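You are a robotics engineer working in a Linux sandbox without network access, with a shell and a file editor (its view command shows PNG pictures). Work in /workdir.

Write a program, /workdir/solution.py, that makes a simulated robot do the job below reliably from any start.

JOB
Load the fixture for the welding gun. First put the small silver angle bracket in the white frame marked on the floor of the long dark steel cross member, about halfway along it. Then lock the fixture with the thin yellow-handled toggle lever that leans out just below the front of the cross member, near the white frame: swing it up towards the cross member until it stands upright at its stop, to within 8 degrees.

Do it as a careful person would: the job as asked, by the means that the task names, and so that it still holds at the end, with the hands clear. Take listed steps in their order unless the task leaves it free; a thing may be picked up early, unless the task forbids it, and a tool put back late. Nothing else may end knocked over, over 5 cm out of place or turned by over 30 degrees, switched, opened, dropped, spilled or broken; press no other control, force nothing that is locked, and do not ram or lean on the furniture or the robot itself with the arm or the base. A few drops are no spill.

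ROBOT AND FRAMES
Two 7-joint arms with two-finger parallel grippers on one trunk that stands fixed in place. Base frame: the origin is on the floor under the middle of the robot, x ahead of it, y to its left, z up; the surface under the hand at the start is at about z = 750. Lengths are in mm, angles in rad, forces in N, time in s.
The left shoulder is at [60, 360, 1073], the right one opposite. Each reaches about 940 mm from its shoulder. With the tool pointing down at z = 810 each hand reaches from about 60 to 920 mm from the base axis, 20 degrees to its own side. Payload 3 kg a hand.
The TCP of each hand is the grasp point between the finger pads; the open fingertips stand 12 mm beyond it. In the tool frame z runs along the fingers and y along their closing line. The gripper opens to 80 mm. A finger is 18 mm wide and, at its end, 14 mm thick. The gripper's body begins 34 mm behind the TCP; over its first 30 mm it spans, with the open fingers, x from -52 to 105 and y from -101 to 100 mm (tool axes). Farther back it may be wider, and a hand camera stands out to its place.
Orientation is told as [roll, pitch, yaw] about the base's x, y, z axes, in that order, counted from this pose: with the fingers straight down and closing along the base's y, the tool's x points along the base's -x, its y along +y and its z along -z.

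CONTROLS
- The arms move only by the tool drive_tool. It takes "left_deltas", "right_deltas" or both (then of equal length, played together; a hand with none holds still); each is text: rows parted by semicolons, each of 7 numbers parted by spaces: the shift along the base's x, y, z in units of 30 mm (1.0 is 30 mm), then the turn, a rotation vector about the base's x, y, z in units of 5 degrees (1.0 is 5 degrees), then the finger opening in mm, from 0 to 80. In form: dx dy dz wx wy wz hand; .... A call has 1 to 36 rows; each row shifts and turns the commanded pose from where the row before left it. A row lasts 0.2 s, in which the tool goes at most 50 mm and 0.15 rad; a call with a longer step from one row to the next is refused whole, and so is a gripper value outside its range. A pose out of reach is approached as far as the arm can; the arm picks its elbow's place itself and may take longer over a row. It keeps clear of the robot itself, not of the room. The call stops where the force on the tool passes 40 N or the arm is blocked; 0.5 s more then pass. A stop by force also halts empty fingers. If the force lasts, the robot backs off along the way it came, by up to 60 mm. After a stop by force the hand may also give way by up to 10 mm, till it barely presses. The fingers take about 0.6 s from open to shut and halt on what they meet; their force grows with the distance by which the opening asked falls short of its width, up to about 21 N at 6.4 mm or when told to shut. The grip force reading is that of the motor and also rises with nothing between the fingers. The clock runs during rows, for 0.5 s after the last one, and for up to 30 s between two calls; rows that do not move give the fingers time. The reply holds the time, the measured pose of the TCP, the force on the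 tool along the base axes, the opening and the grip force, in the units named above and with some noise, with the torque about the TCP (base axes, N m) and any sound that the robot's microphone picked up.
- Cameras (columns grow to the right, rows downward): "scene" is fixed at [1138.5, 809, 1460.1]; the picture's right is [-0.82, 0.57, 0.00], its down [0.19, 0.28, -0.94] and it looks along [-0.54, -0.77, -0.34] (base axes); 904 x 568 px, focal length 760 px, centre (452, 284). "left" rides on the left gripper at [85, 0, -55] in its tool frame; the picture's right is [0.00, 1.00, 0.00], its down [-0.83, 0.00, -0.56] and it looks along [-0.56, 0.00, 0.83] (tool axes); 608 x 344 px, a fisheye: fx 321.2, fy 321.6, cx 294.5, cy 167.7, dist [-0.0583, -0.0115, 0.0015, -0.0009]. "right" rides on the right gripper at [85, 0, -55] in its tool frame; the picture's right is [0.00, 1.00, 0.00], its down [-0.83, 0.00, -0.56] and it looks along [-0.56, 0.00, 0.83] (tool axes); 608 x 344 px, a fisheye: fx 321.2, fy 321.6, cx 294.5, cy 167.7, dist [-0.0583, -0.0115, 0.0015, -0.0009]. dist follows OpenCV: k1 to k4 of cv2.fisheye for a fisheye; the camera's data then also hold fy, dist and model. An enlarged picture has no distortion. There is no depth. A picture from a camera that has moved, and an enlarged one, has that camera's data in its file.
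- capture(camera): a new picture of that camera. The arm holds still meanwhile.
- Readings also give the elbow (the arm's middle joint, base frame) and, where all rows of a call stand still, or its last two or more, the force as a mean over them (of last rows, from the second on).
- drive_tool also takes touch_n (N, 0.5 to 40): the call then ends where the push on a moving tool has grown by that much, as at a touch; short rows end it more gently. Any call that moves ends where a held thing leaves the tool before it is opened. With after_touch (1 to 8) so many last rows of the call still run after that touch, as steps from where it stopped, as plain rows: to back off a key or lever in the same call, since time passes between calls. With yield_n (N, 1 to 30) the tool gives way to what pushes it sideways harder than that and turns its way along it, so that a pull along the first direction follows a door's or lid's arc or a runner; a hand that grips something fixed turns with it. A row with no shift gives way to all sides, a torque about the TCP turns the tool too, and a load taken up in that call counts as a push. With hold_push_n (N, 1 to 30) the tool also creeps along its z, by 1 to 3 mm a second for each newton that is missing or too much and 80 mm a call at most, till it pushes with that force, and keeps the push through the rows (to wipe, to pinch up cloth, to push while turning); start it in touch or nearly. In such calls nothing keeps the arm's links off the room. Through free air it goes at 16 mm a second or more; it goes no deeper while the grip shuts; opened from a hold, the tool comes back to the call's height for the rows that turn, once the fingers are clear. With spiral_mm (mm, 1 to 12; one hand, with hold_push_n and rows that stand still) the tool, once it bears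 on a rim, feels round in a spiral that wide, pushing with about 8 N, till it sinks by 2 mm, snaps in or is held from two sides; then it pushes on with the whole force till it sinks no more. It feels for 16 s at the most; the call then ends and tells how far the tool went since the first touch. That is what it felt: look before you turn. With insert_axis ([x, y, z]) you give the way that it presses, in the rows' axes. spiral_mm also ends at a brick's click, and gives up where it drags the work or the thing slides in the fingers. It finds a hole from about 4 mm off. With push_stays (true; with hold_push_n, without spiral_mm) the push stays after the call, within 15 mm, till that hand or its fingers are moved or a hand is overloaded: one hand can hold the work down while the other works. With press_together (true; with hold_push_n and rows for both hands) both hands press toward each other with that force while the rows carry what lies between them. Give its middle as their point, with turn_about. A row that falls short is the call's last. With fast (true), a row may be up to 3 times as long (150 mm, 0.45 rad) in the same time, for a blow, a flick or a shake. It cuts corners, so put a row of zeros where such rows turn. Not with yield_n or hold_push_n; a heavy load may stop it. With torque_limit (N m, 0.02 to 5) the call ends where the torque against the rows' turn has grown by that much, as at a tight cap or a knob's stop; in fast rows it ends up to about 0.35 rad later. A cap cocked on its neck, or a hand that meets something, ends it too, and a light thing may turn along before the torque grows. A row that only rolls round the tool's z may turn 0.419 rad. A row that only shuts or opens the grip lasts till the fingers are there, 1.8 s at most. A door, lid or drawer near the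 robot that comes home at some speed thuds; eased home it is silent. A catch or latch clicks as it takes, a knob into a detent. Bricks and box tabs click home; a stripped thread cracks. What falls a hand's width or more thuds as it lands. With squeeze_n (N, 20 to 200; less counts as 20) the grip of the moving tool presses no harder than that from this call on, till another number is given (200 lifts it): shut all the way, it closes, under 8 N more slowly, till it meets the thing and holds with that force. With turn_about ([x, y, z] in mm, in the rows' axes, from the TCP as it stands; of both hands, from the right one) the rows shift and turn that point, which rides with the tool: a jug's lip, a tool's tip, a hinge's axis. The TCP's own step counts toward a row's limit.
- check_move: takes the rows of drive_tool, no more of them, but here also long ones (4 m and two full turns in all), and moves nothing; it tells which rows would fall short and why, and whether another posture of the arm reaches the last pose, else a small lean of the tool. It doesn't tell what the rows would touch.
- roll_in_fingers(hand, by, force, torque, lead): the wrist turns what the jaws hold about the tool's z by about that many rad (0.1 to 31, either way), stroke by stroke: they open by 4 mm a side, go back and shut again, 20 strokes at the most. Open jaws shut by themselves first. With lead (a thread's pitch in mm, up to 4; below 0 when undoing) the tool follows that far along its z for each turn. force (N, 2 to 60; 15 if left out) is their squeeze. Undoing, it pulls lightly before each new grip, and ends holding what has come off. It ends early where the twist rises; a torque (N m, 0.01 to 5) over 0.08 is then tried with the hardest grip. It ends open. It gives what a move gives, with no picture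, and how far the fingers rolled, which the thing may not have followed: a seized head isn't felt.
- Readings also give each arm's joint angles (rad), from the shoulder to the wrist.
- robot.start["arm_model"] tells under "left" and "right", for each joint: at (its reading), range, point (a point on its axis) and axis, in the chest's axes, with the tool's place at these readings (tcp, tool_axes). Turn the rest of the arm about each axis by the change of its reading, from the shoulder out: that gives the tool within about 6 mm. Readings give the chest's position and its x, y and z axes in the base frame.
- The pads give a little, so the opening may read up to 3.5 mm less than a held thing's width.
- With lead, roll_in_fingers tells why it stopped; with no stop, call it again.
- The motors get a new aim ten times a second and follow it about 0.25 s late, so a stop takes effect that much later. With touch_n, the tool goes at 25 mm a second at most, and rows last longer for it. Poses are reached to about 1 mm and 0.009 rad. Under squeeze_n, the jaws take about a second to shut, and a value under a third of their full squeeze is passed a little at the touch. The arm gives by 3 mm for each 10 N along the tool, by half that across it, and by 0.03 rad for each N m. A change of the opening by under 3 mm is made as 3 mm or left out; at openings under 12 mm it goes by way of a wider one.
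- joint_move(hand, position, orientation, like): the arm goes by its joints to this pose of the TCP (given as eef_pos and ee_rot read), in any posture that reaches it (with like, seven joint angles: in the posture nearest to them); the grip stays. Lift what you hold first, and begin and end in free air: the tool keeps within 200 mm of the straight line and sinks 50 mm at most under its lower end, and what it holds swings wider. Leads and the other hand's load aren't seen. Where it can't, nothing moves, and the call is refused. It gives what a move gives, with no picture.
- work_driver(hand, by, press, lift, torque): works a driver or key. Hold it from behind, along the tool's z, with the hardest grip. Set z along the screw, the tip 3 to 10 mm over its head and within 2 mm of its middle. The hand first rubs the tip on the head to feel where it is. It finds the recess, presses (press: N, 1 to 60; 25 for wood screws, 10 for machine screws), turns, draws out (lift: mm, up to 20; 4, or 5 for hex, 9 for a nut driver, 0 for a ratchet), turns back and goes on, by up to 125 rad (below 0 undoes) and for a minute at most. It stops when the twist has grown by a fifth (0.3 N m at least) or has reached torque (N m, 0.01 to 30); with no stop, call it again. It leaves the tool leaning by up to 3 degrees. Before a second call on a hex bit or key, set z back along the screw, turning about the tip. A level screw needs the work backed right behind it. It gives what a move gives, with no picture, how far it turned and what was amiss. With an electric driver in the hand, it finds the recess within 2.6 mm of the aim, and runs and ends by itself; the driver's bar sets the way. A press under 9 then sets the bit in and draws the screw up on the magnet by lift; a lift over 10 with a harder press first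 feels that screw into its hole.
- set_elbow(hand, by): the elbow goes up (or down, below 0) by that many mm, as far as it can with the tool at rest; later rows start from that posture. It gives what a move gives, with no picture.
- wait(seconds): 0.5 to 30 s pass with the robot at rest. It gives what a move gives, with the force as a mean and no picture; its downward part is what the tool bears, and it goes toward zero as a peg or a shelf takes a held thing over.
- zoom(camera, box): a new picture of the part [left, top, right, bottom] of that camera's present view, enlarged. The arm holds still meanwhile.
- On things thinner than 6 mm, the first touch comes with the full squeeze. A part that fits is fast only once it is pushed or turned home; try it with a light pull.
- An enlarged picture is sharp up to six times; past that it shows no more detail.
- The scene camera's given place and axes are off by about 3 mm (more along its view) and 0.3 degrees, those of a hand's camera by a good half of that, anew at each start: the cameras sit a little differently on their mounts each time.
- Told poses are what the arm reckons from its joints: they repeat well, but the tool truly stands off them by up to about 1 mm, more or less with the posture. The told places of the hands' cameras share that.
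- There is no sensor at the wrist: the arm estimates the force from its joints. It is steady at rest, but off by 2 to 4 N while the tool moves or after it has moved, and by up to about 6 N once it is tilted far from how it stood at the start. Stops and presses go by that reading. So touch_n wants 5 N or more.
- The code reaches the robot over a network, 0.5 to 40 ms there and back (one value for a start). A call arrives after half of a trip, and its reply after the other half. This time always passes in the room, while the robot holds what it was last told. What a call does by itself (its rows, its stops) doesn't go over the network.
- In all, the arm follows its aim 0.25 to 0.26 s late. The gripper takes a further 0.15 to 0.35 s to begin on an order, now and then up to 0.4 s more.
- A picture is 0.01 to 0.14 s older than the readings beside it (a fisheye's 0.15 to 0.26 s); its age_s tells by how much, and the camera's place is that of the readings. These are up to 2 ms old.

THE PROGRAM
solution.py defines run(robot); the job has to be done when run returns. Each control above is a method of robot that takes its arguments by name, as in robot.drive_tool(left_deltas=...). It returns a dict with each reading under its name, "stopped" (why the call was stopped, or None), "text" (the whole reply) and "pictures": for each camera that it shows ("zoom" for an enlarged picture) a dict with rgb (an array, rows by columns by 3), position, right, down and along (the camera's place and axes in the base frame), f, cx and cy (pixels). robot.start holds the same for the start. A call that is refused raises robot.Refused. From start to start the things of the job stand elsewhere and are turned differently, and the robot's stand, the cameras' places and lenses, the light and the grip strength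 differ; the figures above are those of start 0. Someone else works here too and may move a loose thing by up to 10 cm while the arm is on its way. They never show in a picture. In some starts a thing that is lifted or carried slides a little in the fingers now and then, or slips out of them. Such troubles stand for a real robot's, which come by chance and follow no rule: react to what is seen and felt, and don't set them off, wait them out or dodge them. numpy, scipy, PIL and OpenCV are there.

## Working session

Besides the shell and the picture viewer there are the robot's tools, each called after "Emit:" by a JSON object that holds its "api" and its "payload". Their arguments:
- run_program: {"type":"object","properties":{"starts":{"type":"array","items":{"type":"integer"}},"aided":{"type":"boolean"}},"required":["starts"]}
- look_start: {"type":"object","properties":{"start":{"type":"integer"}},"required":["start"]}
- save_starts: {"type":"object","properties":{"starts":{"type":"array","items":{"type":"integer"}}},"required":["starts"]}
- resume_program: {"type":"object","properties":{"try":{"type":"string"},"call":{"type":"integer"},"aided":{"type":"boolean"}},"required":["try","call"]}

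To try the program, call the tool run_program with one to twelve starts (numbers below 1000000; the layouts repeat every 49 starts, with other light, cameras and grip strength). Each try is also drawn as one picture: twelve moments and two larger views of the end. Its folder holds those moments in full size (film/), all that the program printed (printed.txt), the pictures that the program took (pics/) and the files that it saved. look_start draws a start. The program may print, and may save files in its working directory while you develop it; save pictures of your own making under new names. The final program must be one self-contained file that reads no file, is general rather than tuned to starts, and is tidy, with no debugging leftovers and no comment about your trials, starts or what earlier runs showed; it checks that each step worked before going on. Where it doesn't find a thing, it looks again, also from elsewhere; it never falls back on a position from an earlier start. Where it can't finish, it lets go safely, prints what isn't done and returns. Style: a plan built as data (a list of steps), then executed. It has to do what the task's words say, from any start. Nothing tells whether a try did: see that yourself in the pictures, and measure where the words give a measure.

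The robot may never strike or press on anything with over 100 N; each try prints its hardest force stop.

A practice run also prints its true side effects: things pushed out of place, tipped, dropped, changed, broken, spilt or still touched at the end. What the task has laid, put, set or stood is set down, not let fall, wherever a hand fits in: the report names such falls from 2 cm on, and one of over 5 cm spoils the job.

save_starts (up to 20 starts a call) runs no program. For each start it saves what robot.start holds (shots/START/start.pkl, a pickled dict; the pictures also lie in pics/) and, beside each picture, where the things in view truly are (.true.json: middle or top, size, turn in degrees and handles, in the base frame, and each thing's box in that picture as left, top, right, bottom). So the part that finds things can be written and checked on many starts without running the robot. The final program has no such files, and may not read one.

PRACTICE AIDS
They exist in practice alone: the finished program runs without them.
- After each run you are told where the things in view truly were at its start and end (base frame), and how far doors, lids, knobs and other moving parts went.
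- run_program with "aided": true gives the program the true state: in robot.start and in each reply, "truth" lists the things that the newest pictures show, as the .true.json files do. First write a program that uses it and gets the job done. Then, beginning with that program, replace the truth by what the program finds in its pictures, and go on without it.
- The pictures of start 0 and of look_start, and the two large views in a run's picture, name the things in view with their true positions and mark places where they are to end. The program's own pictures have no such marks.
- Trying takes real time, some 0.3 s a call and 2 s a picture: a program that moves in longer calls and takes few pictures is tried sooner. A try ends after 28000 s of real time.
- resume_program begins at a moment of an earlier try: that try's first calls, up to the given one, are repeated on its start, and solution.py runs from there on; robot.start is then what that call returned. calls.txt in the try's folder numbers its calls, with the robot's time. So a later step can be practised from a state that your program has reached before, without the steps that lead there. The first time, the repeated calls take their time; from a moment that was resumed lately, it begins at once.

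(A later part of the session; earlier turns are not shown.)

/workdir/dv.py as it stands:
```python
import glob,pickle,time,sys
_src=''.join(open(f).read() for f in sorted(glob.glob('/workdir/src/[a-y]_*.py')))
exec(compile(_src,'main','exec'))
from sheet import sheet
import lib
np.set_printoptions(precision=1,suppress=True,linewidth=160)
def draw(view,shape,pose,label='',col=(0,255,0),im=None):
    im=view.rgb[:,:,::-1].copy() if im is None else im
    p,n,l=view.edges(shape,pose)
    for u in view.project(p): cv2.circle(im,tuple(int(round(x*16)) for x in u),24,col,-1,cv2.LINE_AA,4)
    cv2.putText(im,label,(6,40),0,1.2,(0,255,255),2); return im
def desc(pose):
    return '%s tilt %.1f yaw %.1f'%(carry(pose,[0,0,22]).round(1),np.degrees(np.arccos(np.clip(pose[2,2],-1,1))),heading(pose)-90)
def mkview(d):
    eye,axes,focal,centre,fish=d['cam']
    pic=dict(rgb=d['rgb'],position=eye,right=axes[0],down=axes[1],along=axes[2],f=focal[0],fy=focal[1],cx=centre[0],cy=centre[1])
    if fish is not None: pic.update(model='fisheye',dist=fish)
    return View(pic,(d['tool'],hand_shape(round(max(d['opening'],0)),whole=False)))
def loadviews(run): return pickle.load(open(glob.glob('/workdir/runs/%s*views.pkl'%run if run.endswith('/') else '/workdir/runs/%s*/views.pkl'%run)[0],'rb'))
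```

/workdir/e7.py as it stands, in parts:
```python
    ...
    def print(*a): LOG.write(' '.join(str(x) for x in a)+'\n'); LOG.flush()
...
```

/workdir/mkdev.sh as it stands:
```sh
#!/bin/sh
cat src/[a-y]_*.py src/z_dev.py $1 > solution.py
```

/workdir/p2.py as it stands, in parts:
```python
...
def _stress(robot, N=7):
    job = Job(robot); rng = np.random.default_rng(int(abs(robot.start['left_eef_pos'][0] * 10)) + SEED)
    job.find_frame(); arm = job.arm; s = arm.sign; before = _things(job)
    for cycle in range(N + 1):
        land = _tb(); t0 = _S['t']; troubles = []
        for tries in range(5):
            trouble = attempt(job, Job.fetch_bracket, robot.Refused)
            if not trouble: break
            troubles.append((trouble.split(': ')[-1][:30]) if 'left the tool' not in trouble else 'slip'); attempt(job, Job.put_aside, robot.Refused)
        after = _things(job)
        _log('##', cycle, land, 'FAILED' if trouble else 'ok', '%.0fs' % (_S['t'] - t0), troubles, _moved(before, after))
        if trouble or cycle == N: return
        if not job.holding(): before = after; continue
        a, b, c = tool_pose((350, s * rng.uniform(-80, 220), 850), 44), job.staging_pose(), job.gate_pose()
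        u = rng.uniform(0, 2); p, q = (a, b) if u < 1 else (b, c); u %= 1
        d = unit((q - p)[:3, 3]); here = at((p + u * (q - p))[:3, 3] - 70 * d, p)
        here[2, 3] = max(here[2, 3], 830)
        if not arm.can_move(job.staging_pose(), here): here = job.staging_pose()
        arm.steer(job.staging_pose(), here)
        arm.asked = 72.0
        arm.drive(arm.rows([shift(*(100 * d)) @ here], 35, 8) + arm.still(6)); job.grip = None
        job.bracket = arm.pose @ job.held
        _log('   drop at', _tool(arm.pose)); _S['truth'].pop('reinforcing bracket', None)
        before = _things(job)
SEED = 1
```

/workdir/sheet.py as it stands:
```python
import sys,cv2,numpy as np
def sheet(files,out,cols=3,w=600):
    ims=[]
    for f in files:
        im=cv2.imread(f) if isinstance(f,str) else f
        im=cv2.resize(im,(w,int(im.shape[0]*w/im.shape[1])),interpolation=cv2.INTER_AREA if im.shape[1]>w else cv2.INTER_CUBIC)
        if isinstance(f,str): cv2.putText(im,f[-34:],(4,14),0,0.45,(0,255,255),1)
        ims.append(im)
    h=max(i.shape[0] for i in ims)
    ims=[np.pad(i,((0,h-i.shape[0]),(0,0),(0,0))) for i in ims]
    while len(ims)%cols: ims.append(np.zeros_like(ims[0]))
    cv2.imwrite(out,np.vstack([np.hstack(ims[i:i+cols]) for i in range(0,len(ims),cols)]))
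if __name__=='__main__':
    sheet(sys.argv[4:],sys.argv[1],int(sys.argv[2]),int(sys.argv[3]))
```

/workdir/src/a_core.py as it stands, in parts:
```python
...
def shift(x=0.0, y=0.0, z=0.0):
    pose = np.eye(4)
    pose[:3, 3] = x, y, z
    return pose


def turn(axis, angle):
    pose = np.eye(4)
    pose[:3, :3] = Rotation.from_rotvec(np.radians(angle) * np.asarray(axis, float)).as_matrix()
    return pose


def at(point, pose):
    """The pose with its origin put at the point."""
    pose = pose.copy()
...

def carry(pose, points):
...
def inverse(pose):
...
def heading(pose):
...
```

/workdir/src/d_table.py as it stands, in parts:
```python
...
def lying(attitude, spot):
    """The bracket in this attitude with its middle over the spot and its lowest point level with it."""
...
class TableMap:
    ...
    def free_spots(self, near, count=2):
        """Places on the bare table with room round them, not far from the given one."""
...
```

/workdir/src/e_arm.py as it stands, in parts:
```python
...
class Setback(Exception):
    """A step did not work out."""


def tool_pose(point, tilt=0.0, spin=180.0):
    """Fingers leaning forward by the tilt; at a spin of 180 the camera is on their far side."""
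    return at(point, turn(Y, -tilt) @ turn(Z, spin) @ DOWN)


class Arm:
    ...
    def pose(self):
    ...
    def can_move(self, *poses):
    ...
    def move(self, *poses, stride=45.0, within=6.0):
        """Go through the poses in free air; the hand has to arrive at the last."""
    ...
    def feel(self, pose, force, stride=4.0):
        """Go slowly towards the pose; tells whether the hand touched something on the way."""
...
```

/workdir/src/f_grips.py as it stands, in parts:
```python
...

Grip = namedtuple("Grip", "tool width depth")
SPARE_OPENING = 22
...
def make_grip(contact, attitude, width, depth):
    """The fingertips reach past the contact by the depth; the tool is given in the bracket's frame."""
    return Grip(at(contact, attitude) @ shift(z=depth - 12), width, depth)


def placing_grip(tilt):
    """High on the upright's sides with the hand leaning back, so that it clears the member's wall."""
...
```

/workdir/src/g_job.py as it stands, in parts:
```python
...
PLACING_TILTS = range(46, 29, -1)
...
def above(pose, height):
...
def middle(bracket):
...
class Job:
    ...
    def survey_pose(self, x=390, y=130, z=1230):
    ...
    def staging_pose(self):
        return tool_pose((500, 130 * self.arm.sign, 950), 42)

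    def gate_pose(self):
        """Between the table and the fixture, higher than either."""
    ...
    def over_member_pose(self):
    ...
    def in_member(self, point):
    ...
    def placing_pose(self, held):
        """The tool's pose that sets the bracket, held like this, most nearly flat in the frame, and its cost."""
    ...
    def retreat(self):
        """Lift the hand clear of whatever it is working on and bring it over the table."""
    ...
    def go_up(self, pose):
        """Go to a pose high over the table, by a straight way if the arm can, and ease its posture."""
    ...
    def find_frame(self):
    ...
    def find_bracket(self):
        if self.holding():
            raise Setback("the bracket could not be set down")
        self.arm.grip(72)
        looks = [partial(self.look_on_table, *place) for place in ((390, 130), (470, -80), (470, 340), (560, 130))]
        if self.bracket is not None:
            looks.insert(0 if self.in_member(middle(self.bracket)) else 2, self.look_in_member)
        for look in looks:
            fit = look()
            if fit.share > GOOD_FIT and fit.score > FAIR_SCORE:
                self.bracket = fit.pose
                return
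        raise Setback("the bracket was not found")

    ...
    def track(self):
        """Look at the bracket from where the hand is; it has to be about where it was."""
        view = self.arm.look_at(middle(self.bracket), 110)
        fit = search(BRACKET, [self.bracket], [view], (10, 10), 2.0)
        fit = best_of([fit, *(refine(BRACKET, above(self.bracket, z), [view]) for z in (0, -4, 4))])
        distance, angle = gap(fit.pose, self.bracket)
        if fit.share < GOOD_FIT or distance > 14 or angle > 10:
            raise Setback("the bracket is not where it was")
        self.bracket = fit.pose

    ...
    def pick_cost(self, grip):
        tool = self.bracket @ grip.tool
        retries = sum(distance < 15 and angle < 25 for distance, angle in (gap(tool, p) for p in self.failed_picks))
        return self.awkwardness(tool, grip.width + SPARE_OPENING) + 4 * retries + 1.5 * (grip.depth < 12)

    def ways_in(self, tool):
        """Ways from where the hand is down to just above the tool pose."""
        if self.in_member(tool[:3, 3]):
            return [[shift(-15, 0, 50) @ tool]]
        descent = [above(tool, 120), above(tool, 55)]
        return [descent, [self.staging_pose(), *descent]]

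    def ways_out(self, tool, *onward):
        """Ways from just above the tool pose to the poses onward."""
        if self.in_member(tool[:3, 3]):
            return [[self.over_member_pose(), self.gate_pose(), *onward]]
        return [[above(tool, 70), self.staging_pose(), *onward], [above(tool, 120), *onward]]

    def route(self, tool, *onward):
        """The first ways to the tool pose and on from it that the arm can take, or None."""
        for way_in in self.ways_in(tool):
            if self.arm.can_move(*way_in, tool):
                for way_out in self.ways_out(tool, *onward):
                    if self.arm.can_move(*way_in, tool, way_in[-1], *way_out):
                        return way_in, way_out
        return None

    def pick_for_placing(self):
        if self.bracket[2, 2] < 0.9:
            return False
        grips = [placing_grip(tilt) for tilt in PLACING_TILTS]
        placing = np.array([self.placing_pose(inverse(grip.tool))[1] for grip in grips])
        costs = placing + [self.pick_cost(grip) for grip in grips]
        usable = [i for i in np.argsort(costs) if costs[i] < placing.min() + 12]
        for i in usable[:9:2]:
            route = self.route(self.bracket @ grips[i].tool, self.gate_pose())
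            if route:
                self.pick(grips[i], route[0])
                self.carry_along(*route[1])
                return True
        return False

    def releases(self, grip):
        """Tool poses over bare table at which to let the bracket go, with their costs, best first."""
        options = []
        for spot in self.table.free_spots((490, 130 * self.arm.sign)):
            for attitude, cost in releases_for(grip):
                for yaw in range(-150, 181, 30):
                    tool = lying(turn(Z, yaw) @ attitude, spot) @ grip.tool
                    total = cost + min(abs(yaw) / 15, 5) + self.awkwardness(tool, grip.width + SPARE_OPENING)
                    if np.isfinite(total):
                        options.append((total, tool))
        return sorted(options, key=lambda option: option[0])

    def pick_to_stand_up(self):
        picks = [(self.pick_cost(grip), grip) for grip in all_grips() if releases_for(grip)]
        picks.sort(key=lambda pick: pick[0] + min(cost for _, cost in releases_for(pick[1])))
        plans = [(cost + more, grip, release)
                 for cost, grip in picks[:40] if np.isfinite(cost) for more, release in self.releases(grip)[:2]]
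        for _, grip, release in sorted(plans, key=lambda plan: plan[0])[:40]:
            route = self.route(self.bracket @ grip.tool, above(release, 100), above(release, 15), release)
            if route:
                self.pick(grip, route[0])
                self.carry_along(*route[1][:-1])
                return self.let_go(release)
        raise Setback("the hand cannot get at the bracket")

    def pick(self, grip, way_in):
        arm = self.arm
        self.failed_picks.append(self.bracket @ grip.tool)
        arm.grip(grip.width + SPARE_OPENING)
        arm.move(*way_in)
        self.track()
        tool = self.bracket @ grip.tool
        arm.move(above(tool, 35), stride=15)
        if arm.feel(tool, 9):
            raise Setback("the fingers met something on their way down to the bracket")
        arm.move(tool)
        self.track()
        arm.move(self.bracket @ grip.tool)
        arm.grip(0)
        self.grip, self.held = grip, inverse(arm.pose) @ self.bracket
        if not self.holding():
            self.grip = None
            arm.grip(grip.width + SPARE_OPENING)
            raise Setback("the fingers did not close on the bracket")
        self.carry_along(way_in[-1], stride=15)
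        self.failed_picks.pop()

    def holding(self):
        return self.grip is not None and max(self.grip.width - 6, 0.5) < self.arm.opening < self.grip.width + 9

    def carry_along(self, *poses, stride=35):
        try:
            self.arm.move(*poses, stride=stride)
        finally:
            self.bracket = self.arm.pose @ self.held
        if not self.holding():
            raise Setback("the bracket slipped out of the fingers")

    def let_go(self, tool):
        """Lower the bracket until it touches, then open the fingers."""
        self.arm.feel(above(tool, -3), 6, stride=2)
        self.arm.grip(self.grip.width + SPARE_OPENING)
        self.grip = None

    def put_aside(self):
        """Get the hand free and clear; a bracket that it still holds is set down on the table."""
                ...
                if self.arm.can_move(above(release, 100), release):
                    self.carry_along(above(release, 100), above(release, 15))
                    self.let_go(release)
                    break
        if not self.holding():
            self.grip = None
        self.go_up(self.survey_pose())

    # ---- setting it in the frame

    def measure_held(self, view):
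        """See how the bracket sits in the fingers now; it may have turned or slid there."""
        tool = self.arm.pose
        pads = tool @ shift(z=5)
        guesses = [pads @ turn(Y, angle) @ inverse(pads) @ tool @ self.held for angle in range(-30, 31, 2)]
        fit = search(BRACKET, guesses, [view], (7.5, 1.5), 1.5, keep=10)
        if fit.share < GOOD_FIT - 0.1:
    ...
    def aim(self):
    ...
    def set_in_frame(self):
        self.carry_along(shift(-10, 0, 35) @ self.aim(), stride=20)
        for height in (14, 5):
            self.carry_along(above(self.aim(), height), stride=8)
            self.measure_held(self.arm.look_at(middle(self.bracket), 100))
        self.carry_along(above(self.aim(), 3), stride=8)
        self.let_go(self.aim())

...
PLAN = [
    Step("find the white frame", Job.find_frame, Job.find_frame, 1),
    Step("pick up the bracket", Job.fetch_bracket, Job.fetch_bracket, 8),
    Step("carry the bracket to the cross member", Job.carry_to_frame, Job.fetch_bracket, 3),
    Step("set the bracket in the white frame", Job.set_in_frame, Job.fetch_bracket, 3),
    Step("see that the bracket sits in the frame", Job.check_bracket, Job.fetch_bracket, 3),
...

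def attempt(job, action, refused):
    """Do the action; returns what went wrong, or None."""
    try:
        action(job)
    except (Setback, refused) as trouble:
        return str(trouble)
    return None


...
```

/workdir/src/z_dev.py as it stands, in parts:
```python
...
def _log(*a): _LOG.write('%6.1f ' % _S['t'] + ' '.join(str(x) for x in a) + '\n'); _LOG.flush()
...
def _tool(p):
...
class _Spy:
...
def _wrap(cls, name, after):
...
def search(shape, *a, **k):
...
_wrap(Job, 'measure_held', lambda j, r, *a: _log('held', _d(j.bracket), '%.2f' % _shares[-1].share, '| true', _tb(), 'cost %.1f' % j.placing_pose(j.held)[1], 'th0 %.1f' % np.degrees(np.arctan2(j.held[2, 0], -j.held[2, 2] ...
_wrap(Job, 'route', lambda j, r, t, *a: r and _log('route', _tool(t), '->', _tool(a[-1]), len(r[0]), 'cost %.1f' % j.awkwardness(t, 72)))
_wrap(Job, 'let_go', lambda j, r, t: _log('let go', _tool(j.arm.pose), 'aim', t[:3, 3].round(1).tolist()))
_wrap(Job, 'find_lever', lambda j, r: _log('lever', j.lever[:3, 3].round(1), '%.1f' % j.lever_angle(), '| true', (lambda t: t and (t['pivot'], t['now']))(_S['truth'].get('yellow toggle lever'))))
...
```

```bash
cd /workdir; for d in runs/024_*; do echo $d; grep -E "##|Error" $d/log.txt | cut -c8-200 ; done
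```

```text
runs/024_start17
## 0 [320.0, 292.0, 775.0] t0 y-90.0 ok 43s [] []
## 1 [434.0, 109.0, 772.0] t90 y-92.0 ok 314s ['slip', 'slip', 'slip'] []
## 2 [520.0, 200.0, 772.0] t0 y-81.0 ok 42s [] []
## 3 [405.0, 135.0, 772.0] t0 y-90.0 FAILED 317s ['slip', 'slip', 'slip', 'slip', 'the bracket is not where it wa'] []
runs/024_start36
## 0 [320.0, 269.0, 775.0] t0 y-90.0 ok 72s ['the bracket is not where it wa'] []
## 1 [388.0, 31.0, 772.0] t0 y-87.0 ok 42s [] []
## 2 [375.0, 86.0, 772.0] t0 y-90.0 ok 41s [] []
## 3 [528.0, 114.0, 772.0] t90 y37.0 ok 126s [] []
## 4 [397.0, 113.0, 772.0] t0 y-103.0 ok 40s [] []
## 5 [588.0, 127.0, 752.0] t135 y-157.0 FAILED 110s ['the hand cannot get at the bra', 'the hand cannot get at the bra', 'the hand cannot get at the bra', 'the hand cannot get at the bra', 'the
runs/024_start4
## 0 [320.0, 193.0, 775.0] t0 y-90.0 FAILED 226s ['slip', 'slip', 'slip', 'slip', 'slip'] []
runs/024_start9
## 0 [320.0, 24.0, 775.0] t0 y-90.0 ok 41s [] []
## 1 [465.0, 156.0, 772.0] t0 y-96.0 ok 42s [] []
## 2 [440.0, 165.0, 772.0] t90 y-92.0 ok 85s [] []
## 3 [474.0, 167.0, 772.0] t0 y-91.0 ok 39s [] []
## 4 [459.0, 154.0, 772.0] t0 y-88.0 ok 40s [] []
## 5 [435.0, 111.0, 772.0] t0 y-90.0 ok 39s [] []
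## 6 [477.0, 146.0, 772.0] t0 y-99.0 ok 42s [] []
## 7 [402.0, 102.0, 772.0] t0 y-90.0 ok 39s [] []
```

```bash
cd /workdir && python - <<'EOF'
import glob,re
for d in sorted(glob.glob('runs/02[0-4]_*')):
    L=open(d+'/log.txt').read().split('\n'); out=[]; cur=None
    for l in L:
        if ' route ' in l:
            cur={'k':'P' if '1180.0] lean' in l.split('->')[1] else 'R','th':re.search(r'lean\[(.*?), (.*?)\]',l).group(2),'n':0}
        elif cur and ' track ' in l: cur['n']+=1; cur['t']=float(l[:7])
        elif cur and cur['n']==2:
            if 'move failed' in l: out.append('%s%d:SLIP@%.1fs,z%s'%(cur['k'],-float(cur['th']),float(l[:7])-cur['t'],re.search(r', ([\d.]+)\] lean',l).group(1)[:-2])); cur=None
            elif 'let go' in l or 'fetch_bracket ok' in l: out.append('%s%d'%(cur['k'],-float(cur['th']))); cur=None
    if any('SLIP' in o for o in out): print(d[5:],' '.join(out))
EOF
sed -n 24,34p runs/024_start4/calls.txt; head -c 600 runs/024_start4/printed.txt
```

```text
020_start5 P46:SLIP@5.1s,z846 P46:SLIP@8.8s,z1101 P47:SLIP@5.3s,z844 P44
020_start7 R-20 P46:SLIP@7.1s,z916 R-10 P46
022_start3 P47:SLIP@9.1s,z1133 P47
022_start37 P31:SLIP@5.6s,z849 P31
022_start7 R-20 P46:SLIP@5.2s,z845 P45
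023_start17 P46 P47:SLIP@7.9s,z988 R-3 P47
023_start4 P46:SLIP@5.0s,z846
024_start17 P34 R-10:SLIP@5.4s,z844 R-10:SLIP@10.8s,z786 P47:SLIP@5.8s,z847 R38 R-10 P47 P46 P47:SLIP@9.4s,z1180 R29 R-10:SLIP@5.3s,z845 R20:SLIP@5.9s,z841 R-10:SLIP@5.2s,z839 R19
024_start4 P46:SLIP@8.8s,z1141 P46:SLIP@7.8s,z997 R0:SLIP@5.1s,z828 P46:SLIP@9.1s,z1180 P47:SLIP@5.4s,z844
24 36.7 s check_move
25 36.7 s check_move
26 36.7 s check_move
27 38.6 s drive_tool
28 42.3 s drive_tool
29 42.3 s zoom
30 44.0 s drive_tool
31 46.4 s drive_tool
32 47.7 s drive_tool
33 47.7 s zoom
34 49.1 s drive_tool
```

```bash
cd /workdir && cat > t21.py <<'EOF'
from dv import *
for r in sorted(glob.glob('runs/019_*')+glob.glob('runs/02[02]_*')):
    D=loadviews(r[5:]+'/'); out=[]; last=None
    def rel(d):
        t=d['truth']['reinforcing bracket']; P=shift(*t['centre'])@turn(Z,t['yaw']+90)@turn(Y,-t['tilt'])@shift(z=-22)
        H=inverse(d['tool'])@P; c=carry(H,[21,0,34.5]); return '(%.1f,%.1f,th%.0f,o%.1f)'%(c[0],c[2],np.degrees(np.arctan2(H[2,0],-H[2,2])),d['opening'])
    for d in D:
        if len(d['aim'])>1 and d['aim'][1]==110: last=d
        if len(d['aim'])>1 and d['aim'][1]==100:
            if last: out.append(rel(last)+' ->'); last=None
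            out.append(rel(d))
    print(r[5:],' '.join(out[:2]+out[3:]))
EOF
python t21.py; sed -n 34,40p runs/024_start4/calls.txt
```

```text
019_start0 (1.6,4.3,th45,o72.0) -> (-0.3,5.4,th46,o49.6) (0.4,5.1,th46,o49.6)
019_start2 (0.2,1.8,th42,o72.0) -> (0.4,1.6,th42,o49.4) (-0.1,1.6,th43,o49.4)
020_start17 (1.6,6.3,th34,o71.9) -> (0.9,7.5,th32,o48.8) (0.9,7.1,th32,o48.8)
020_start23 (4.1,4.1,th35,o71.9) -> (3.3,3.3,th35,o49.6) (3.9,3.2,th34,o49.6)
020_start25 (2.8,4.7,th38,o72.3) -> (2.1,5.3,th38,o49.2) (1.6,5.7,th38,o49.2)
020_start26 (1.2,5.2,th41,o71.9) -> (-0.7,5.8,th42,o49.5) (-0.5,5.0,th41,o49.5)
020_start5 (-0.1,5.4,th46,o71.6) -> (0.8,6.0,th46,o49.3) (0.7,6.0,th47,o49.3)
020_start7 (0.9,6.7,th46,o72.3) -> (-1.2,8.9,th37,o48.8) (-0.7,8.6,th37,o48.8)
022_start1 (1.9,3.4,th45,o71.9) -> (-0.1,4.7,th45,o49.3) (0.1,5.1,th46,o49.3)
022_start3 (-1.0,4.8,th46,o72.4) -> (-0.8,4.8,th47,o49.4) (-0.9,5.0,th47,o49.4)
022_start36 (1.5,4.2,th38,o72.0) -> (0.5,4.4,th38,o49.3) (1.2,5.0,th38,o49.3)
022_start37 (-1.6,5.2,th31,o71.7) -> (-1.1,5.6,th32,o49.3) (-1.8,5.9,th32,o49.3)
022_start4 (0.0,4.7,th46,o72.0) -> (-1.8,6.4,th40,o49.7) (-2.1,5.9,th40,o49.7)
022_start7 (1.2,7.3,th46,o71.9) -> (0.4,7.1,th46,o48.8) (0.9,7.1,th46,o48.8)
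34 49.1 s drive_tool
35 51.4 s drive_tool
36 53.4 s drive_tool
37 56.5 s drive_tool
38 57.9 s drive_tool
39 59.2 s drive_tool
40 59.2 s check_move
```

```bash
cd /workdir && cat > p3.py <<'EOF'

def run(robot):
    robot = _Spy(robot)
    try: _depth(robot)
    except Exception: _log(traceback.format_exc()); raise
def _rel(job):
    r = job.arm.robot.capture(camera=job.arm.side); t = [t for t in r['truth'] if t['name'].startswith('reinf')][0]
    return np.array(t['centre']), t['tilt']
def _depth(robot, N=16):
    job = Job(robot); job.find_frame(); arm = job.arm; n = 0
    for _ in range(40):
        if n == N: return
        def once(job):
            nonlocal n
            job.find_bracket()
            if job.bracket[2, 2] < 0.95 or abs(heading(job.bracket)) > 40: return job.pick_to_stand_up()
            kind = 'deep' if n % 2 else 'high'
            grip = make_grip((21, 0, 8), tool_pose((0, 0, 0), 10), 50, 12 - 8) if n % 2 else placing_grip(44)
            route = job.route(job.bracket @ grip.tool, job.staging_pose())
            if not route: return job.pick_to_stand_up()
            n += 1
            try:
                job.pick(grip, route[0]); start = job.bracket.copy(); p = arm.pose
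                q = at((430, 260, p[2, 3] + 15), p)
                job.carry_along(q, above(q, 60), shift(0, -80, 60) @ q, q, stride=25)
                c, t = _rel(job); e = c - carry(job.bracket, (0, 0, 22))
                _log('##', kind, 'held', e.round(0).tolist(), t)
                job.carry_along(above(q, -55)); job.let_go(lying(job.bracket, (*middle(job.bracket)[:2], 750)) @ inverse(job.held))
            except Setback as e:
                _log('##', kind, 'SLIP' if 'left the tool' in str(e) else e); raise
        if attempt(job, once, robot.Refused): attempt(job, Job.put_aside, robot.Refused)
EOF
./mkdev.sh p3.py
```

```text
(no output)
```

Emit:
{"api": "run_program", "payload": {"starts": [4,5], "aided": true}}

```text
start 4: the program ran to its end; ended at 1223 s after 602 calls; force stops 0; side effects: reinforcing bracket was let fall 4 cm into its place; picture: runs/025_start4/film.png
truly, at the start (base frame, mm): reinforcing bracket middle [320.0, 193.0, 775.0], turned -90.0 degrees; white frame in the cross member top [970.0, 270.0, 1043.0], turned -90.0 degrees; yellow toggle lever middle [779.0, 166.0, 992.0], turned to 60.0 degrees (shut 0.0, open 60.0)
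truly, at the end (base frame, mm): reinforcing bracket middle [534.0, 222.0, 772.0], turned -76.0 degrees; white frame in the cross member top [970.0, 270.0, 1043.0], turned -90.0 degrees; yellow toggle lever middle [779.0, 166.0, 992.0], turned to 60.0 degrees (shut 0.0, open 60.0)
truly, parts that move: yellow toggle lever turns from 0 (shut) to 60 (open) degrees: 60 at the start, 60 to 60 on the way, 60 at the end; green weld button slides from 0 (shut) to 4 (open) mm: -0 at the start, -0 to -0 on the way, -0 at the end; white jaw button slides from 0 (shut) to 4 (open) mm: -0 at the start, -0 to -0 on the way, -0 at the end

start 5: the program ran to its end; ended at 1141 s after 691 calls; force stops 0; side effects: none; picture: runs/025_start5/film.png
truly, at the start (base frame, mm): reinforcing bracket middle [320.0, 27.0, 775.0], turned -90.0 degrees; white frame in the cross member top [970.0, 220.0, 1043.0], turned -90.0 degrees; yellow toggle lever middle [779.0, 116.0, 992.0], turned to 60.0 degrees (shut 0.0, open 60.0)
truly, at the end (base frame, mm): reinforcing bracket middle [412.0, 260.0, 772.0], turned -90.0 degrees; white frame in the cross member top [970.0, 220.0, 1043.0], turned -90.0 degrees; yellow toggle lever middle [779.0, 116.0, 992.0], turned to 60.0 degrees (shut 0.0, open 60.0); wire brush middle [475.0, 497.0, 770.0], turned -86.0 degrees; worn electrode cap middle [530.0, 65.0, 761.0], turned -90.0 degrees; blue bracket tray middle [320.0, 27.0, 759.0], turned -90.0 degrees; worn electrode cap middle [550.0, 20.0, 761.0], turned -90.0 degrees; worn electrode cap middle [530.0, -25.0, 761.0], turned -90.0 degrees; marker pen middle [468.0, -40.0, 759.0], turned -95.0 degrees
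truly, parts that move: yellow toggle lever turns from 0 (shut) to 60 (open) degrees: 60 at the start, 60 to 60 on the way, 60 at the end; green weld button slides from 0 (shut) to 4 (open) mm: -0 at the start, -0 to -0 on the way, -0 at the end; inner left clamp arm turns from -3 (shut) to 100 (open) degrees: -0.4 at the start, -0.4 to -0.4 on the way, -0.4 at the end; clamp switch turns from 0 (shut) to 60 (open) degrees: 0 at the start, 0 to 0 on the way, 0 at the end; blue reset button slides from 0 (shut) to 4 (open) mm: -0 at the start, -0 to -0 on the way, -0 at the end
```

```bash
cd /workdir; for d in runs/025_*; do echo $d; grep -E "##|Error" $d/log.txt | cut -c11-80 | sort | tr '\n' ';' ; echo; done
```

```text
runs/025_start4
deep SLIP;deep SLIP;deep SLIP;deep SLIP;deep held [-0.0, -0.0, -0.0] 0;deep held [0.0, -0.0, -1.0] 1;deep held [0.0, 0.0, -0.0] 1;deep held [1.0, -1.0, -0.0] 1;high SLIP;high SLIP;high SLIP;high SLIP;high SLIP;high held [-0.0, -1.0, 0.0] 0;high held [0.0, -1.0, -0.0] 0;high the bracket is not where it was;
runs/025_start5
deep SLIP;deep SLIP;deep held [1.0, -0.0, 0.0] 0;deep held [1.0, -1.0, -1.0] 1;deep held [1.0, 0.0, -1.0] 1;deep held [1.0, 1.0, -1.0] 1;deep held [1.0, 1.0, -1.0] 1;deep held [2.0, -0.0, -1.0] 1;high SLIP;high SLIP;high SLIP;high held [0.0, -0.0, -0.0] 0;high held [0.0, 1.0, -1.0] 1;high held [1.0, 0.0, -1.0] 0;high held [1.0, 0.0, -1.0] 0;high held [2.0, -0.0, -2.0] 3;
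```

```bash
cd /workdir && python - <<'EOF'
def sub(f,a,b,n=1):
    s=open(f).read(); assert s.count(a)>=1,(f,a); open(f,'w').write(s.replace(a,b,n))
g='src/g_job.py'
sub('src/e_arm.py','''    """A step did not work out."""

''','''    """A step did not work out."""


class Mishap(Setback):
    """The bracket slipped or was moved; the way of doing the step was not at fault."""

''')
sub(g,'raise Setback("the bracket is not where it was")','raise Mishap("the bracket is not where it was")')
s=open(g).read()
a=s.index('    def ways_in(self'); b=s.index('    def releases(self')
s=s[:a]+'''    def ways_in(self, tool):
        """Ways from where the hand is down to just above the tool pose."""
        if self.in_member(tool[:3, 3]):
            return [[shift(-15, 0, 50) @ tool]]
        descent = [above(tool, 120), above(tool, 55)]
        return [descent, [self.staging_pose(), *descent]]

    def ways_out(self, tool, onward):
        """Ways from just above the tool pose that end with the poses onward."""
        if self.in_member(tool[:3, 3]):
            return [[self.over_member_pose(), self.gate_pose(), *onward]]
        return [[above(tool, 70), *onward], [above(tool, 120), *onward], [self.staging_pose(), *onward]]

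    def route(self, tool, *onwards):
        """The first ways to the tool pose and on along one of the onwards that the arm can take, or None."""
        for way_in in self.ways_in(tool):
            if self.arm.can_move(*way_in, tool):
                for way_out in (way for onward in onwards for way in self.ways_out(tool, onward)):
                    if self.arm.can_move(*way_in, tool, way_in[-1], *way_out):
                        return way_in, way_out
        return None

    def climbs(self):
        """Ways up to the height of the gate, first those over bare table."""
        if self.in_member(middle(self.bracket)):
            return [[]]
        spots = [*self.table.free_spots(self.staging_pose()[:2, 3]), self.staging_pose()[:3, 3]]
        return [[tool_pose((x, y, z), 42) for z in (920, 1180)] for x, y, _ in spots]

    def pick_for_placing(self):
        if self.bracket[2, 2] < 0.9:
            return False
        grips = [placing_grip(tilt) for tilt in PLACING_TILTS]
        placing = np.array([self.placing_pose(inverse(grip.tool))[1] for grip in grips])
        costs = placing + [self.pick_cost(grip) for grip in grips]
        usable = [i for i in np.argsort(costs) if costs[i] < placing.min() + 12]
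        for i in usable[:9:2]:
            route = self.route(self.bracket @ grips[i].tool, *self.climbs())
            if route:
                self.pick(grips[i], route[0])
                self.carry_along(*route[1])
                return True
        return False

'''+s[b:]
s=s.replace("self.route(self.bracket @ grip.tool, above(release, 100), above(release, 15), release)","self.route(self.bracket @ grip.tool, [above(release, 70), above(release, 15), release])")
s=s.replace("self.table.free_spots((490, 130 * self.arm.sign))","self.table.free_spots(self.staging_pose()[:2, 3])")
s=s.replace("return tool_pose((500, 130 * self.arm.sign, 950), 42)","return tool_pose((490, 140 * self.arm.sign, 950), 42)")
s=s.replace("+ 4 * retries + 1.5 * (grip.depth < 12)","+ 4 * retries + grip.cost")
a=s.index('    def pick(self'); b=s.index('    # ---- setting it in the frame')
s=s[:a]+'''    def pick(self, grip, way_in):
        arm = self.arm
        self.failed_picks.append(self.bracket @ grip.tool)
        arm.grip(grip.width + SPARE_OPENING)
        arm.move(*way_in)
        self.track()
        tool = self.bracket @ grip.tool
        arm.move(above(tool, 35), stride=15)
        if arm.feel(tool, 9):
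            raise Setback("the fingers met something on their way down to the bracket")
        arm.move(tool)
        self.track()
        arm.move(self.bracket @ grip.tool)
        arm.grip(0)
        self.grip, self.held = grip, inverse(arm.pose) @ self.bracket
        if not self.holding():
            self.let_go()
            raise Setback("the fingers did not close on the bracket")
        self.failed_picks.pop()
        self.carry_along(way_in[-1], stride=15)

    def pinching(self):
        """Whether anything is between the shut fingers."""
        return self.grip is not None and self.arm.opening > 0.5

    def holding(self):
        return self.pinching() and -6 < self.arm.opening - self.grip.width < 9

    def carry_along(self, *poses, stride=35):
        try:
            self.arm.move(*poses, stride=stride)
        except Setback:
            self.arm.grip(0)
            if self.holding():
                raise
        self.bracket = self.arm.pose @ self.held
        if not self.holding():
            raise Mishap("the bracket slipped in or out of the fingers")

    def let_go(self):
        self.arm.grip(min(max(self.grip.width, self.arm.opening) + SPARE_OPENING, 80))
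        self.grip = None

    def set_down(self, tool):
        """Lower the bracket until it touches, then open the fingers."""
        self.arm.feel(above(tool, -3), 6, stride=2)
        self.let_go()

    def put_aside(self):
        """Get the hand free and clear; a bracket that is still in it is set down on the table."""
        if self.pinching():
            self.retreat()
            for _, release in self.releases(self.grip._replace(tool=inverse(self.held)))[:20]:
                if self.arm.can_move(above(release, 100), release):
                    self.arm.move(above(release, 100), above(release, 50), stride=35, within=15)
                    self.set_down(release)
                    break
        if not self.pinching():
            self.grip = None
        self.go_up(self.survey_pose())

'''+s[b:]
s=s.replace("return self.let_go(release)","return self.set_down(release)").replace("self.let_go(self.aim())","self.set_down(self.aim())")
s=s.replace('''        if self.holding():
            raise Setback("the bracket could not be set down")''','''        if self.pinching():
            raise Setback("the bracket could not be set down")''')
a=s.index('def attempt(')
s=s[:a]+'''MISHAPS_BORNE = 30


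def attempt(job, action, refused):
    """Do the action; returns what went wrong, or None."""
    try:
        action(job)
    except (Setback, refused) as trouble:
        return trouble
    return None


def run(robot):
    job, actions = Job(robot), [step.action for step in PLAN]
    retries, mishaps, index = [step.retries for step in PLAN], 0, 0
    while index < len(PLAN):
        step = PLAN[index]
        trouble = attempt(job, step.action, robot.Refused)
        if trouble is None:
            index += 1
            continue
        print(f"Could not {step.aim}: {trouble}")
        attempt(job, Job.put_aside, robot.Refused)
        if isinstance(trouble, Mishap) and mishaps < MISHAPS_BORNE:
            mishaps += 1
        elif retries[index] > 0:
            retries[index] -= 1
        else:
            print("Not done: " + "; ".join(step.aim for step in PLAN[index:]))
            return
        index = actions.index(step.back_to)
    print("The bracket is in the white frame and the lever is locked.")
'''
s=s.replace("]\n\n\nMISHAPS_BORNE","]\nMISHAPS_BORNE").replace("Job.fetch_bracket, Job.fetch_bracket, 8","Job.fetch_bracket, Job.fetch_bracket, 6")
open(g,'w').write(s)
f='src/f_grips.py'
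sub(f,'"tool width depth"','"tool width cost"')
sub(f,"shift(z=depth - 12), width, depth)","shift(z=depth - 12), width, 1.5 * (depth < 12) + 3 * (width < 10))")
z='src/z_dev.py'
sub(z,"_tool(a[-1]), len(r[0])","_tool(r[1][-1]), len(r[0]), len(r[1])")
sub(z,"_wrap(Job, 'let_go'","_wrap(Job, 'set_down'")
s=open('p2.py').read()
s=s.replace("for tries in range(5):","for tries in range(12):").replace("SEED = 1","SEED = 2")
s=s.replace("troubles.append((trouble.split(': ')[-1][:30]) if 'left the tool' not in trouble else 'slip'); attempt(job, Job.put_aside, robot.Refused)",
"troubles.append('slip' if 'slipped' in str(trouble) else str(trouble).split(': ')[-1][:30]); attempt(job, Job.put_aside, robot.Refused)\n            if len([t for t in troubles if t != 'slip']) > 4: break")
s=s.replace("job.staging_pose(), job.gate_pose()\n","*job.climbs()[0]\n").replace("u = rng.uniform(0, 2); p, q = (a, b) if u < 1 else (b, c); u %= 1","u = rng.uniform(0, 2.4); p, q = (a, b) if u < 1 else (b, c) if u < 2 else (c, job.gate_pose()); u %= 1")
s=s.replace("before = after; continue","before = after; continue")
open('p2.py','w').write(s)
EOF
./mkdev.sh p2.py
```

```text
(no output)
```

Emit:
{"api": "run_program", "payload": {"starts": [4,17,36,26], "aided": true}}

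```text
start 4: the program ran to its end; ended at 1342 s after 761 calls; force stops 0; side effects: bracket is still touched; bracket was dropped, not set down; reinforcing bracket was let fall 6 cm into its place; picture: runs/026_start4/film.png
truly, at the start (base frame, mm): reinforcing bracket middle [320.0, 193.0, 775.0], turned -90.0 degrees; white frame in the cross member top [970.0, 270.0, 1043.0], turned -90.0 degrees; yellow toggle lever middle [779.0, 166.0, 992.0], turned to 60.0 degrees (shut 0.0, open 60.0)
truly, at the end (base frame, mm): reinforcing bracket middle [369.0, 131.0, 1216.0], turned -90.0 degrees; white frame in the cross member top [970.0, 270.0, 1043.0], turned -90.0 degrees; yellow toggle lever middle [779.0, 166.0, 992.0], turned to 60.0 degrees (shut 0.0, open 60.0)
truly, parts that move: yellow toggle lever turns from 0 (shut) to 60 (open) degrees: 60 at the start, 60 to 60 on the way, 60 at the end; green weld button slides from 0 (shut) to 4 (open) mm: -0 at the start, -0 to -0 on the way, -0 at the end; white jaw button slides from 0 (shut) to 4 (open) mm: -0 at the start, -0 to -0 on the way, -0 at the end; clamp switch turns from 0 (shut) to 60 (open) degrees: 0 at the start, 0 to 0 on the way, 0 at the end

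start 17: the program ran to its end; ended at 2428 s after 1391 calls; force stops 0; side effects: bracket is still touched; bracket was dropped, not set down; reinforcing bracket was let fall 7 cm into its place; picture: runs/026_start17/film.png
truly, at the start (base frame, mm): reinforcing bracket middle [320.0, 292.0, 775.0], turned -90.0 degrees; white frame in the cross member top [970.0, 320.0, 1043.0], turned -90.0 degrees; yellow toggle lever middle [779.0, 216.0, 992.0], turned to 60.0 degrees (shut 0.0, open 60.0)
truly, at the end (base frame, mm): reinforcing bracket middle [370.0, 129.0, 1220.0], turned -90.0 degrees; white frame in the cross member top [970.0, 320.0, 1043.0], turned -90.0 degrees; yellow toggle lever middle [779.0, 216.0, 992.0], turned to 60.0 degrees (shut 0.0, open 60.0)
truly, parts that move: yellow toggle lever turns from 0 (shut) to 60 (open) degrees: 60 at the start, 60 to 60 on the way, 60 at the end; clamp switch turns from 0 (shut) to 60 (open) degrees: 0 at the start, 0 to 0 on the way, 0 at the end; blue reset button slides from 0 (shut) to 4 (open) mm: -0 at the start, -0 to -0 on the way, -0 at the end; weld switch turns from 0 (shut) to 60 (open) degrees: 0 at the start, 0 to 0 on the way, 0 at the end; zero count button slides from 0 (shut) to 4 (open) mm: -0 at the start, -0 to -0 on the way, -0 at the end; program dial turns from 0 (shut) to 90 (open) degrees: 0 at the start, 0 to 0 on the way, 0 at the end

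start 36: the program ran to its end; ended at 544 s after 367 calls; force stops 0; side effects: bracket is still touched; bracket was dropped, not set down; reinforcing bracket was let fall 38 cm into its place; picture: runs/026_start36/film.png
truly, at the start (base frame, mm): reinforcing bracket middle [320.0, 269.0, 775.0], turned -90.0 degrees; white frame in the cross member top [970.0, 420.0, 1043.0], turned -90.0 degrees; yellow toggle lever middle [779.0, 316.0, 992.0], turned to 60.0 degrees (shut 0.0, open 60.0)
truly, at the end (base frame, mm): reinforcing bracket middle [370.0, 130.0, 1222.0], turned -91.0 degrees; white frame in the cross member top [970.0, 420.0, 1043.0], turned -90.0 degrees; yellow toggle lever middle [779.0, 316.0, 992.0], turned to 60.0 degrees (shut 0.0, open 60.0)
truly, parts that move: yellow toggle lever turns from 0 (shut) to 60 (open) degrees: 60 at the start, 60 to 60 on the way, 60 at the end; inner right clamp arm turns from -3 (shut) to 100 (open) degrees: -0.4 at the start, -0.4 to -0.4 on the way, -0.4 at the end; clamp switch turns from 0 (shut) to 60 (open) degrees: 0 at the start, 0 to 0 on the way, 0 at the end; blue reset button slides from 0 (shut) to 4 (open) mm: -0 at the start, -0 to -0 on the way, -0 at the end; weld switch turns from 0 (shut) to 60 (open) degrees: 0 at the start, 0 to 0 on the way, 0 at the end; zero count button slides from 0 (shut) to 4 (open) mm: -0 at the start, -0 to -0 on the way, -0 at the end; program dial turns from 0 (shut) to 90 (open) degrees: 0 at the start, 0 to 0 on the way, 0 at the end; red stop button slides from 0 (shut) to 8 (open) mm: 0 at the start, 0 to 0 on the way, 0 at the end

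start 26: the program ran to its end; ended at 729 s after 374 calls; force stops 0; side effects: bracket is still touched; bracket was dropped, not set down; reinforcing bracket was let fall 5 cm into its place; picture: runs/026_start26/film.png
truly, at the start (base frame, mm): reinforcing bracket middle [320.0, 299.0, 775.0], turned -90.0 degrees; white frame in the cross member top [970.0, 320.0, 1043.0], turned -90.0 degrees; yellow toggle lever middle [779.0, 216.0, 992.0], turned to 60.0 degrees (shut 0.0, open 60.0)
truly, at the end (base frame, mm): reinforcing bracket middle [368.0, 130.0, 1221.0], turned -90.0 degrees; yellow toggle lever middle [779.0, 216.0, 992.0], turned to 60.0 degrees (shut 0.0, open 60.0)
truly, parts that move: yellow toggle lever turns from 0 (shut) to 60 (open) degrees: 60 at the start, 60 to 60 on the way, 60 at the end; green weld button slides from 0 (shut) to 4 (open) mm: -0 at the start, -0 to -0 on the way, -0 at the end; white jaw button slides from 0 (shut) to 4 (open) mm: -0 at the start, -0 to -0 on the way, -0 at the end; clamp switch turns from 0 (shut) to 60 (open) degrees: 0 at the start, 0 to 0 on the way, 0 at the end; blue reset button slides from 0 (shut) to 4 (open) mm: -0 at the start, -0 to -0 on the way, -0 at the end; weld switch turns from 0 (shut) to 60 (open) degrees: 0 at the start, 0 to 0 on the way, 0 at the end; zero count button slides from 0 (shut) to 4 (open) mm: -0 at the start, -0 to -0 on the way, -0 at the end
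```

```bash
cd /workdir; for d in runs/026_*; do echo $d; grep -E "##|Error" $d/log.txt | cut -c11-200 | tr -d "'" ; done
```

```text
runs/026_start17
0 [320.0, 292.0, 775.0] t0 y-90.0 ok 42s [] []
1 [457.0, 257.0, 772.0] t0 y-91.0 ok 41s [] []
2 [495.0, 265.0, 772.0] t90 y-88.0 ok 201s [the bracket is not where it wa, slip] []
3 [488.0, 258.0, 772.0] t90 y-104.0 ok 558s [slip, slip, slip, slip, slip, slip, slip] []
4 [376.0, 23.0, 772.0] t0 y-106.0 ok 389s [slip, slip, slip, slip, slip] []
5 [327.0, 86.0, 772.0] t0 y-89.0 ok 539s [slip, slip, slip, slip] []
6 [478.0, 259.0, 772.0] t0 y-91.0 ok 136s [slip, slip] []
7 [344.0, 7.0, 772.0] t0 y-90.0 ok 409s [slip, slip, slip, slip, slip] []
runs/026_start26
0 [320.0, 299.0, 775.0] t0 y-90.0 ok 41s [] []
1 [401.0, 23.0, 772.0] t90 y-78.0 ok 128s [] []
2 [344.0, 71.0, 775.0] t90 y62.0 ok 105s [] []
3 [400.0, 263.0, 772.0] t0 y-99.0 ok 78s [] []
4 [421.0, 204.0, 772.0] t0 y-90.0 ok 43s [] []
5 [433.0, 263.0, 772.0] t0 y-80.0 ok 41s [] []
6 [454.0, 259.0, 772.0] t0 y-91.0 ok 74s [] []
7 [408.0, 255.0, 772.0] t0 y-93.0 ok 104s [] []
runs/026_start36
0 [320.0, 269.0, 775.0] t0 y-90.0 ok 41s [] []
1 [375.0, 20.0, 772.0] t90 y-94.0 ok 84s [] []
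2 [316.0, 16.0, 772.0] t0 y-86.0 ok 40s [] []
3 [315.0, 54.0, 772.0] t0 y-84.0 ok 39s [] []
4 [327.0, 79.0, 772.0] t0 y-132.0 ok 44s [] []
5 [363.0, 133.0, 754.0] t132 y-125.0 ok 99s [] []
6 [333.0, 71.0, 772.0] t0 y-90.0 ok 40s [] []
7 [329.0, -69.0, 772.0] t0 y-95.0 ok 43s [] []
runs/026_start4
0 [320.0, 193.0, 775.0] t0 y-90.0 ok 41s [] []
1 [421.0, 175.0, 772.0] t0 y-89.0 ok 179s [slip, slip] []
2 [419.0, 197.0, 772.0] t90 y-90.0 ok 124s [] []
3 [453.0, 213.0, 772.0] t0 y-89.0 ok 129s [slip, slip] []
4 [400.0, 119.0, 779.0] t25 y-90.0 ok 109s [slip] []
5 [505.0, 228.0, 772.0] t90 y-69.0 ok 139s [slip] []
6 [552.0, 214.0, 752.0] t135 y-86.0 ok 93s [] []
7 [453.0, 214.0, 772.0] t0 y-90.0 ok 418s [slip, slip, slip, slip, slip, slip] []
```

```bash
cd /workdir && python - <<'EOF'
import re,glob,collections
for d in sorted(glob.glob('runs/026_*')):
    L=open(d+'/log.txt').read().split('\n'); f=None; ch=[]
    for l in L:
        if ' found ' in l: f=l; ch=[]
        elif 'check:' in l: ch.append(re.search(r'short: (.*?)\(row (\d+): (.*?)[;(]',l).group(2,3))
        elif ' route ' in l and f:
            if ' t0 ' in f.split('|')[1] and '1180.0]' not in l: print(d[-2:],f.split('true')[1],'=>',re.sub(r'\.0','',l[13:105]),collections.Counter(ch).most_common(2))
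            f=None
EOF
```

```text
(no output)
```

```bash
cd /workdir && awk '/## 5/{f=1} f' runs/026_start26/log.txt | grep -v -E "search|legs" | cut -c1-200 | sed -n 2,14p
```

```text
 533.0    drop at [476.0, 260.0, 1203.0] lean[0.0, -42.0] spin180
 582.3 found [454.4, 255.9, 769.9] t0.3 y-90.6 | true [454.0, 259.0, 772.0] t0 y-91.0
 582.3 route [472.0, 256.0, 786.0] lean[-1.0, -46.0] spin180 -> [474.0, 258.0, 1180.0] lean[0.0, -42.0] spin180 2 3 cost 1.1
 591.5 track [453.4, 258.1, 771.3] t0.2 y-90.7 0.80 | true [454.0, 259.0, 772.0] t0 y-91.0
 597.1 track [453.6, 258.3, 771.7] t0.1 y-90.7 0.74 | true [454.0, 259.0, 772.0] t0 y-91.0
 606.4 == fetch_bracket ok  [1.1, -1.0, -0.6, 2.7, -1.2, 0.9, -2.1] (153s real)
 613.0 ## 6 [454.0, 259.0, 772.0] t0 y-91.0 ok 74s [] []
 619.2    drop at [474.0, 258.0, 1191.0] lean[-0.0, -42.0] spin180
 672.2 found [409.8, 251.9, 770.5] t2.1 y-93.4 | true [408.0, 255.0, 772.0] t0 y-93.0
 672.2 route [428.0, 251.0, 786.0] lean[-3.0, -44.0] spin177 -> [474.0, 260.0, 1180.0] lean[0.0, -42.0] spin180 2 3 cost 1.0
 707.6 track [407.8, 254.2, 771.3] t0.1 y-93.3 0.77 | true [408.0, 255.0, 772.0] t0 y-93.0
 713.2 track [407.9, 254.5, 771.9] t0.2 y-93.3 0.73 | true [408.0, 255.0, 772.0] t0 y-93.0
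 722.7 == fetch_bracket ok  [1.0, -0.9, -0.6, 2.7, -1.1, 0.8, -2.1] (240s real)
```

```bash
cd /workdir && ls && wc -l src/*.py && cat mkdev.sh last.sh
```

```text
dv.py
e1.py
e2.py
e3.py
e4.py
e5.py
e6.py
e7.py
kin.py
last.sh
lib.py
mk.sh
mkdev.sh
p1.py
p2.py
p3.py
pics
runs
sheet.py
shots
solution.py
src
start0
t1.py
t10.py
t11.py
t12.py
t13.py
t14.py
t15.py
t16.py
t17.py
t18.py
t19.py
t2.py
t20.py
t21.py
t3.py
t4.py
t5.py
t6.py
t7.py
t8.py
t9.py
tab.py
v
x1.py
  106 src/a_core.py
   52 src/b_models.py
  147 src/c_vision.py
  128 src/d_table.py
  128 src/e_arm.py
   48 src/f_grips.py
  490 src/g_job.py
   66 src/z_dev.py
 1165 total
#!/bin/sh
cat src/[a-y]_*.py src/z_dev.py $1 > solution.py
#!/bin/bash
# last.sh RUN [maxlines] [grep -v pattern]
for d in $(ls -d runs/$1_*); do echo "== $d"; grep -v -E "${3:-^$}" $d/log.txt | cut -c1-175 | head -${2:-30}; done
```

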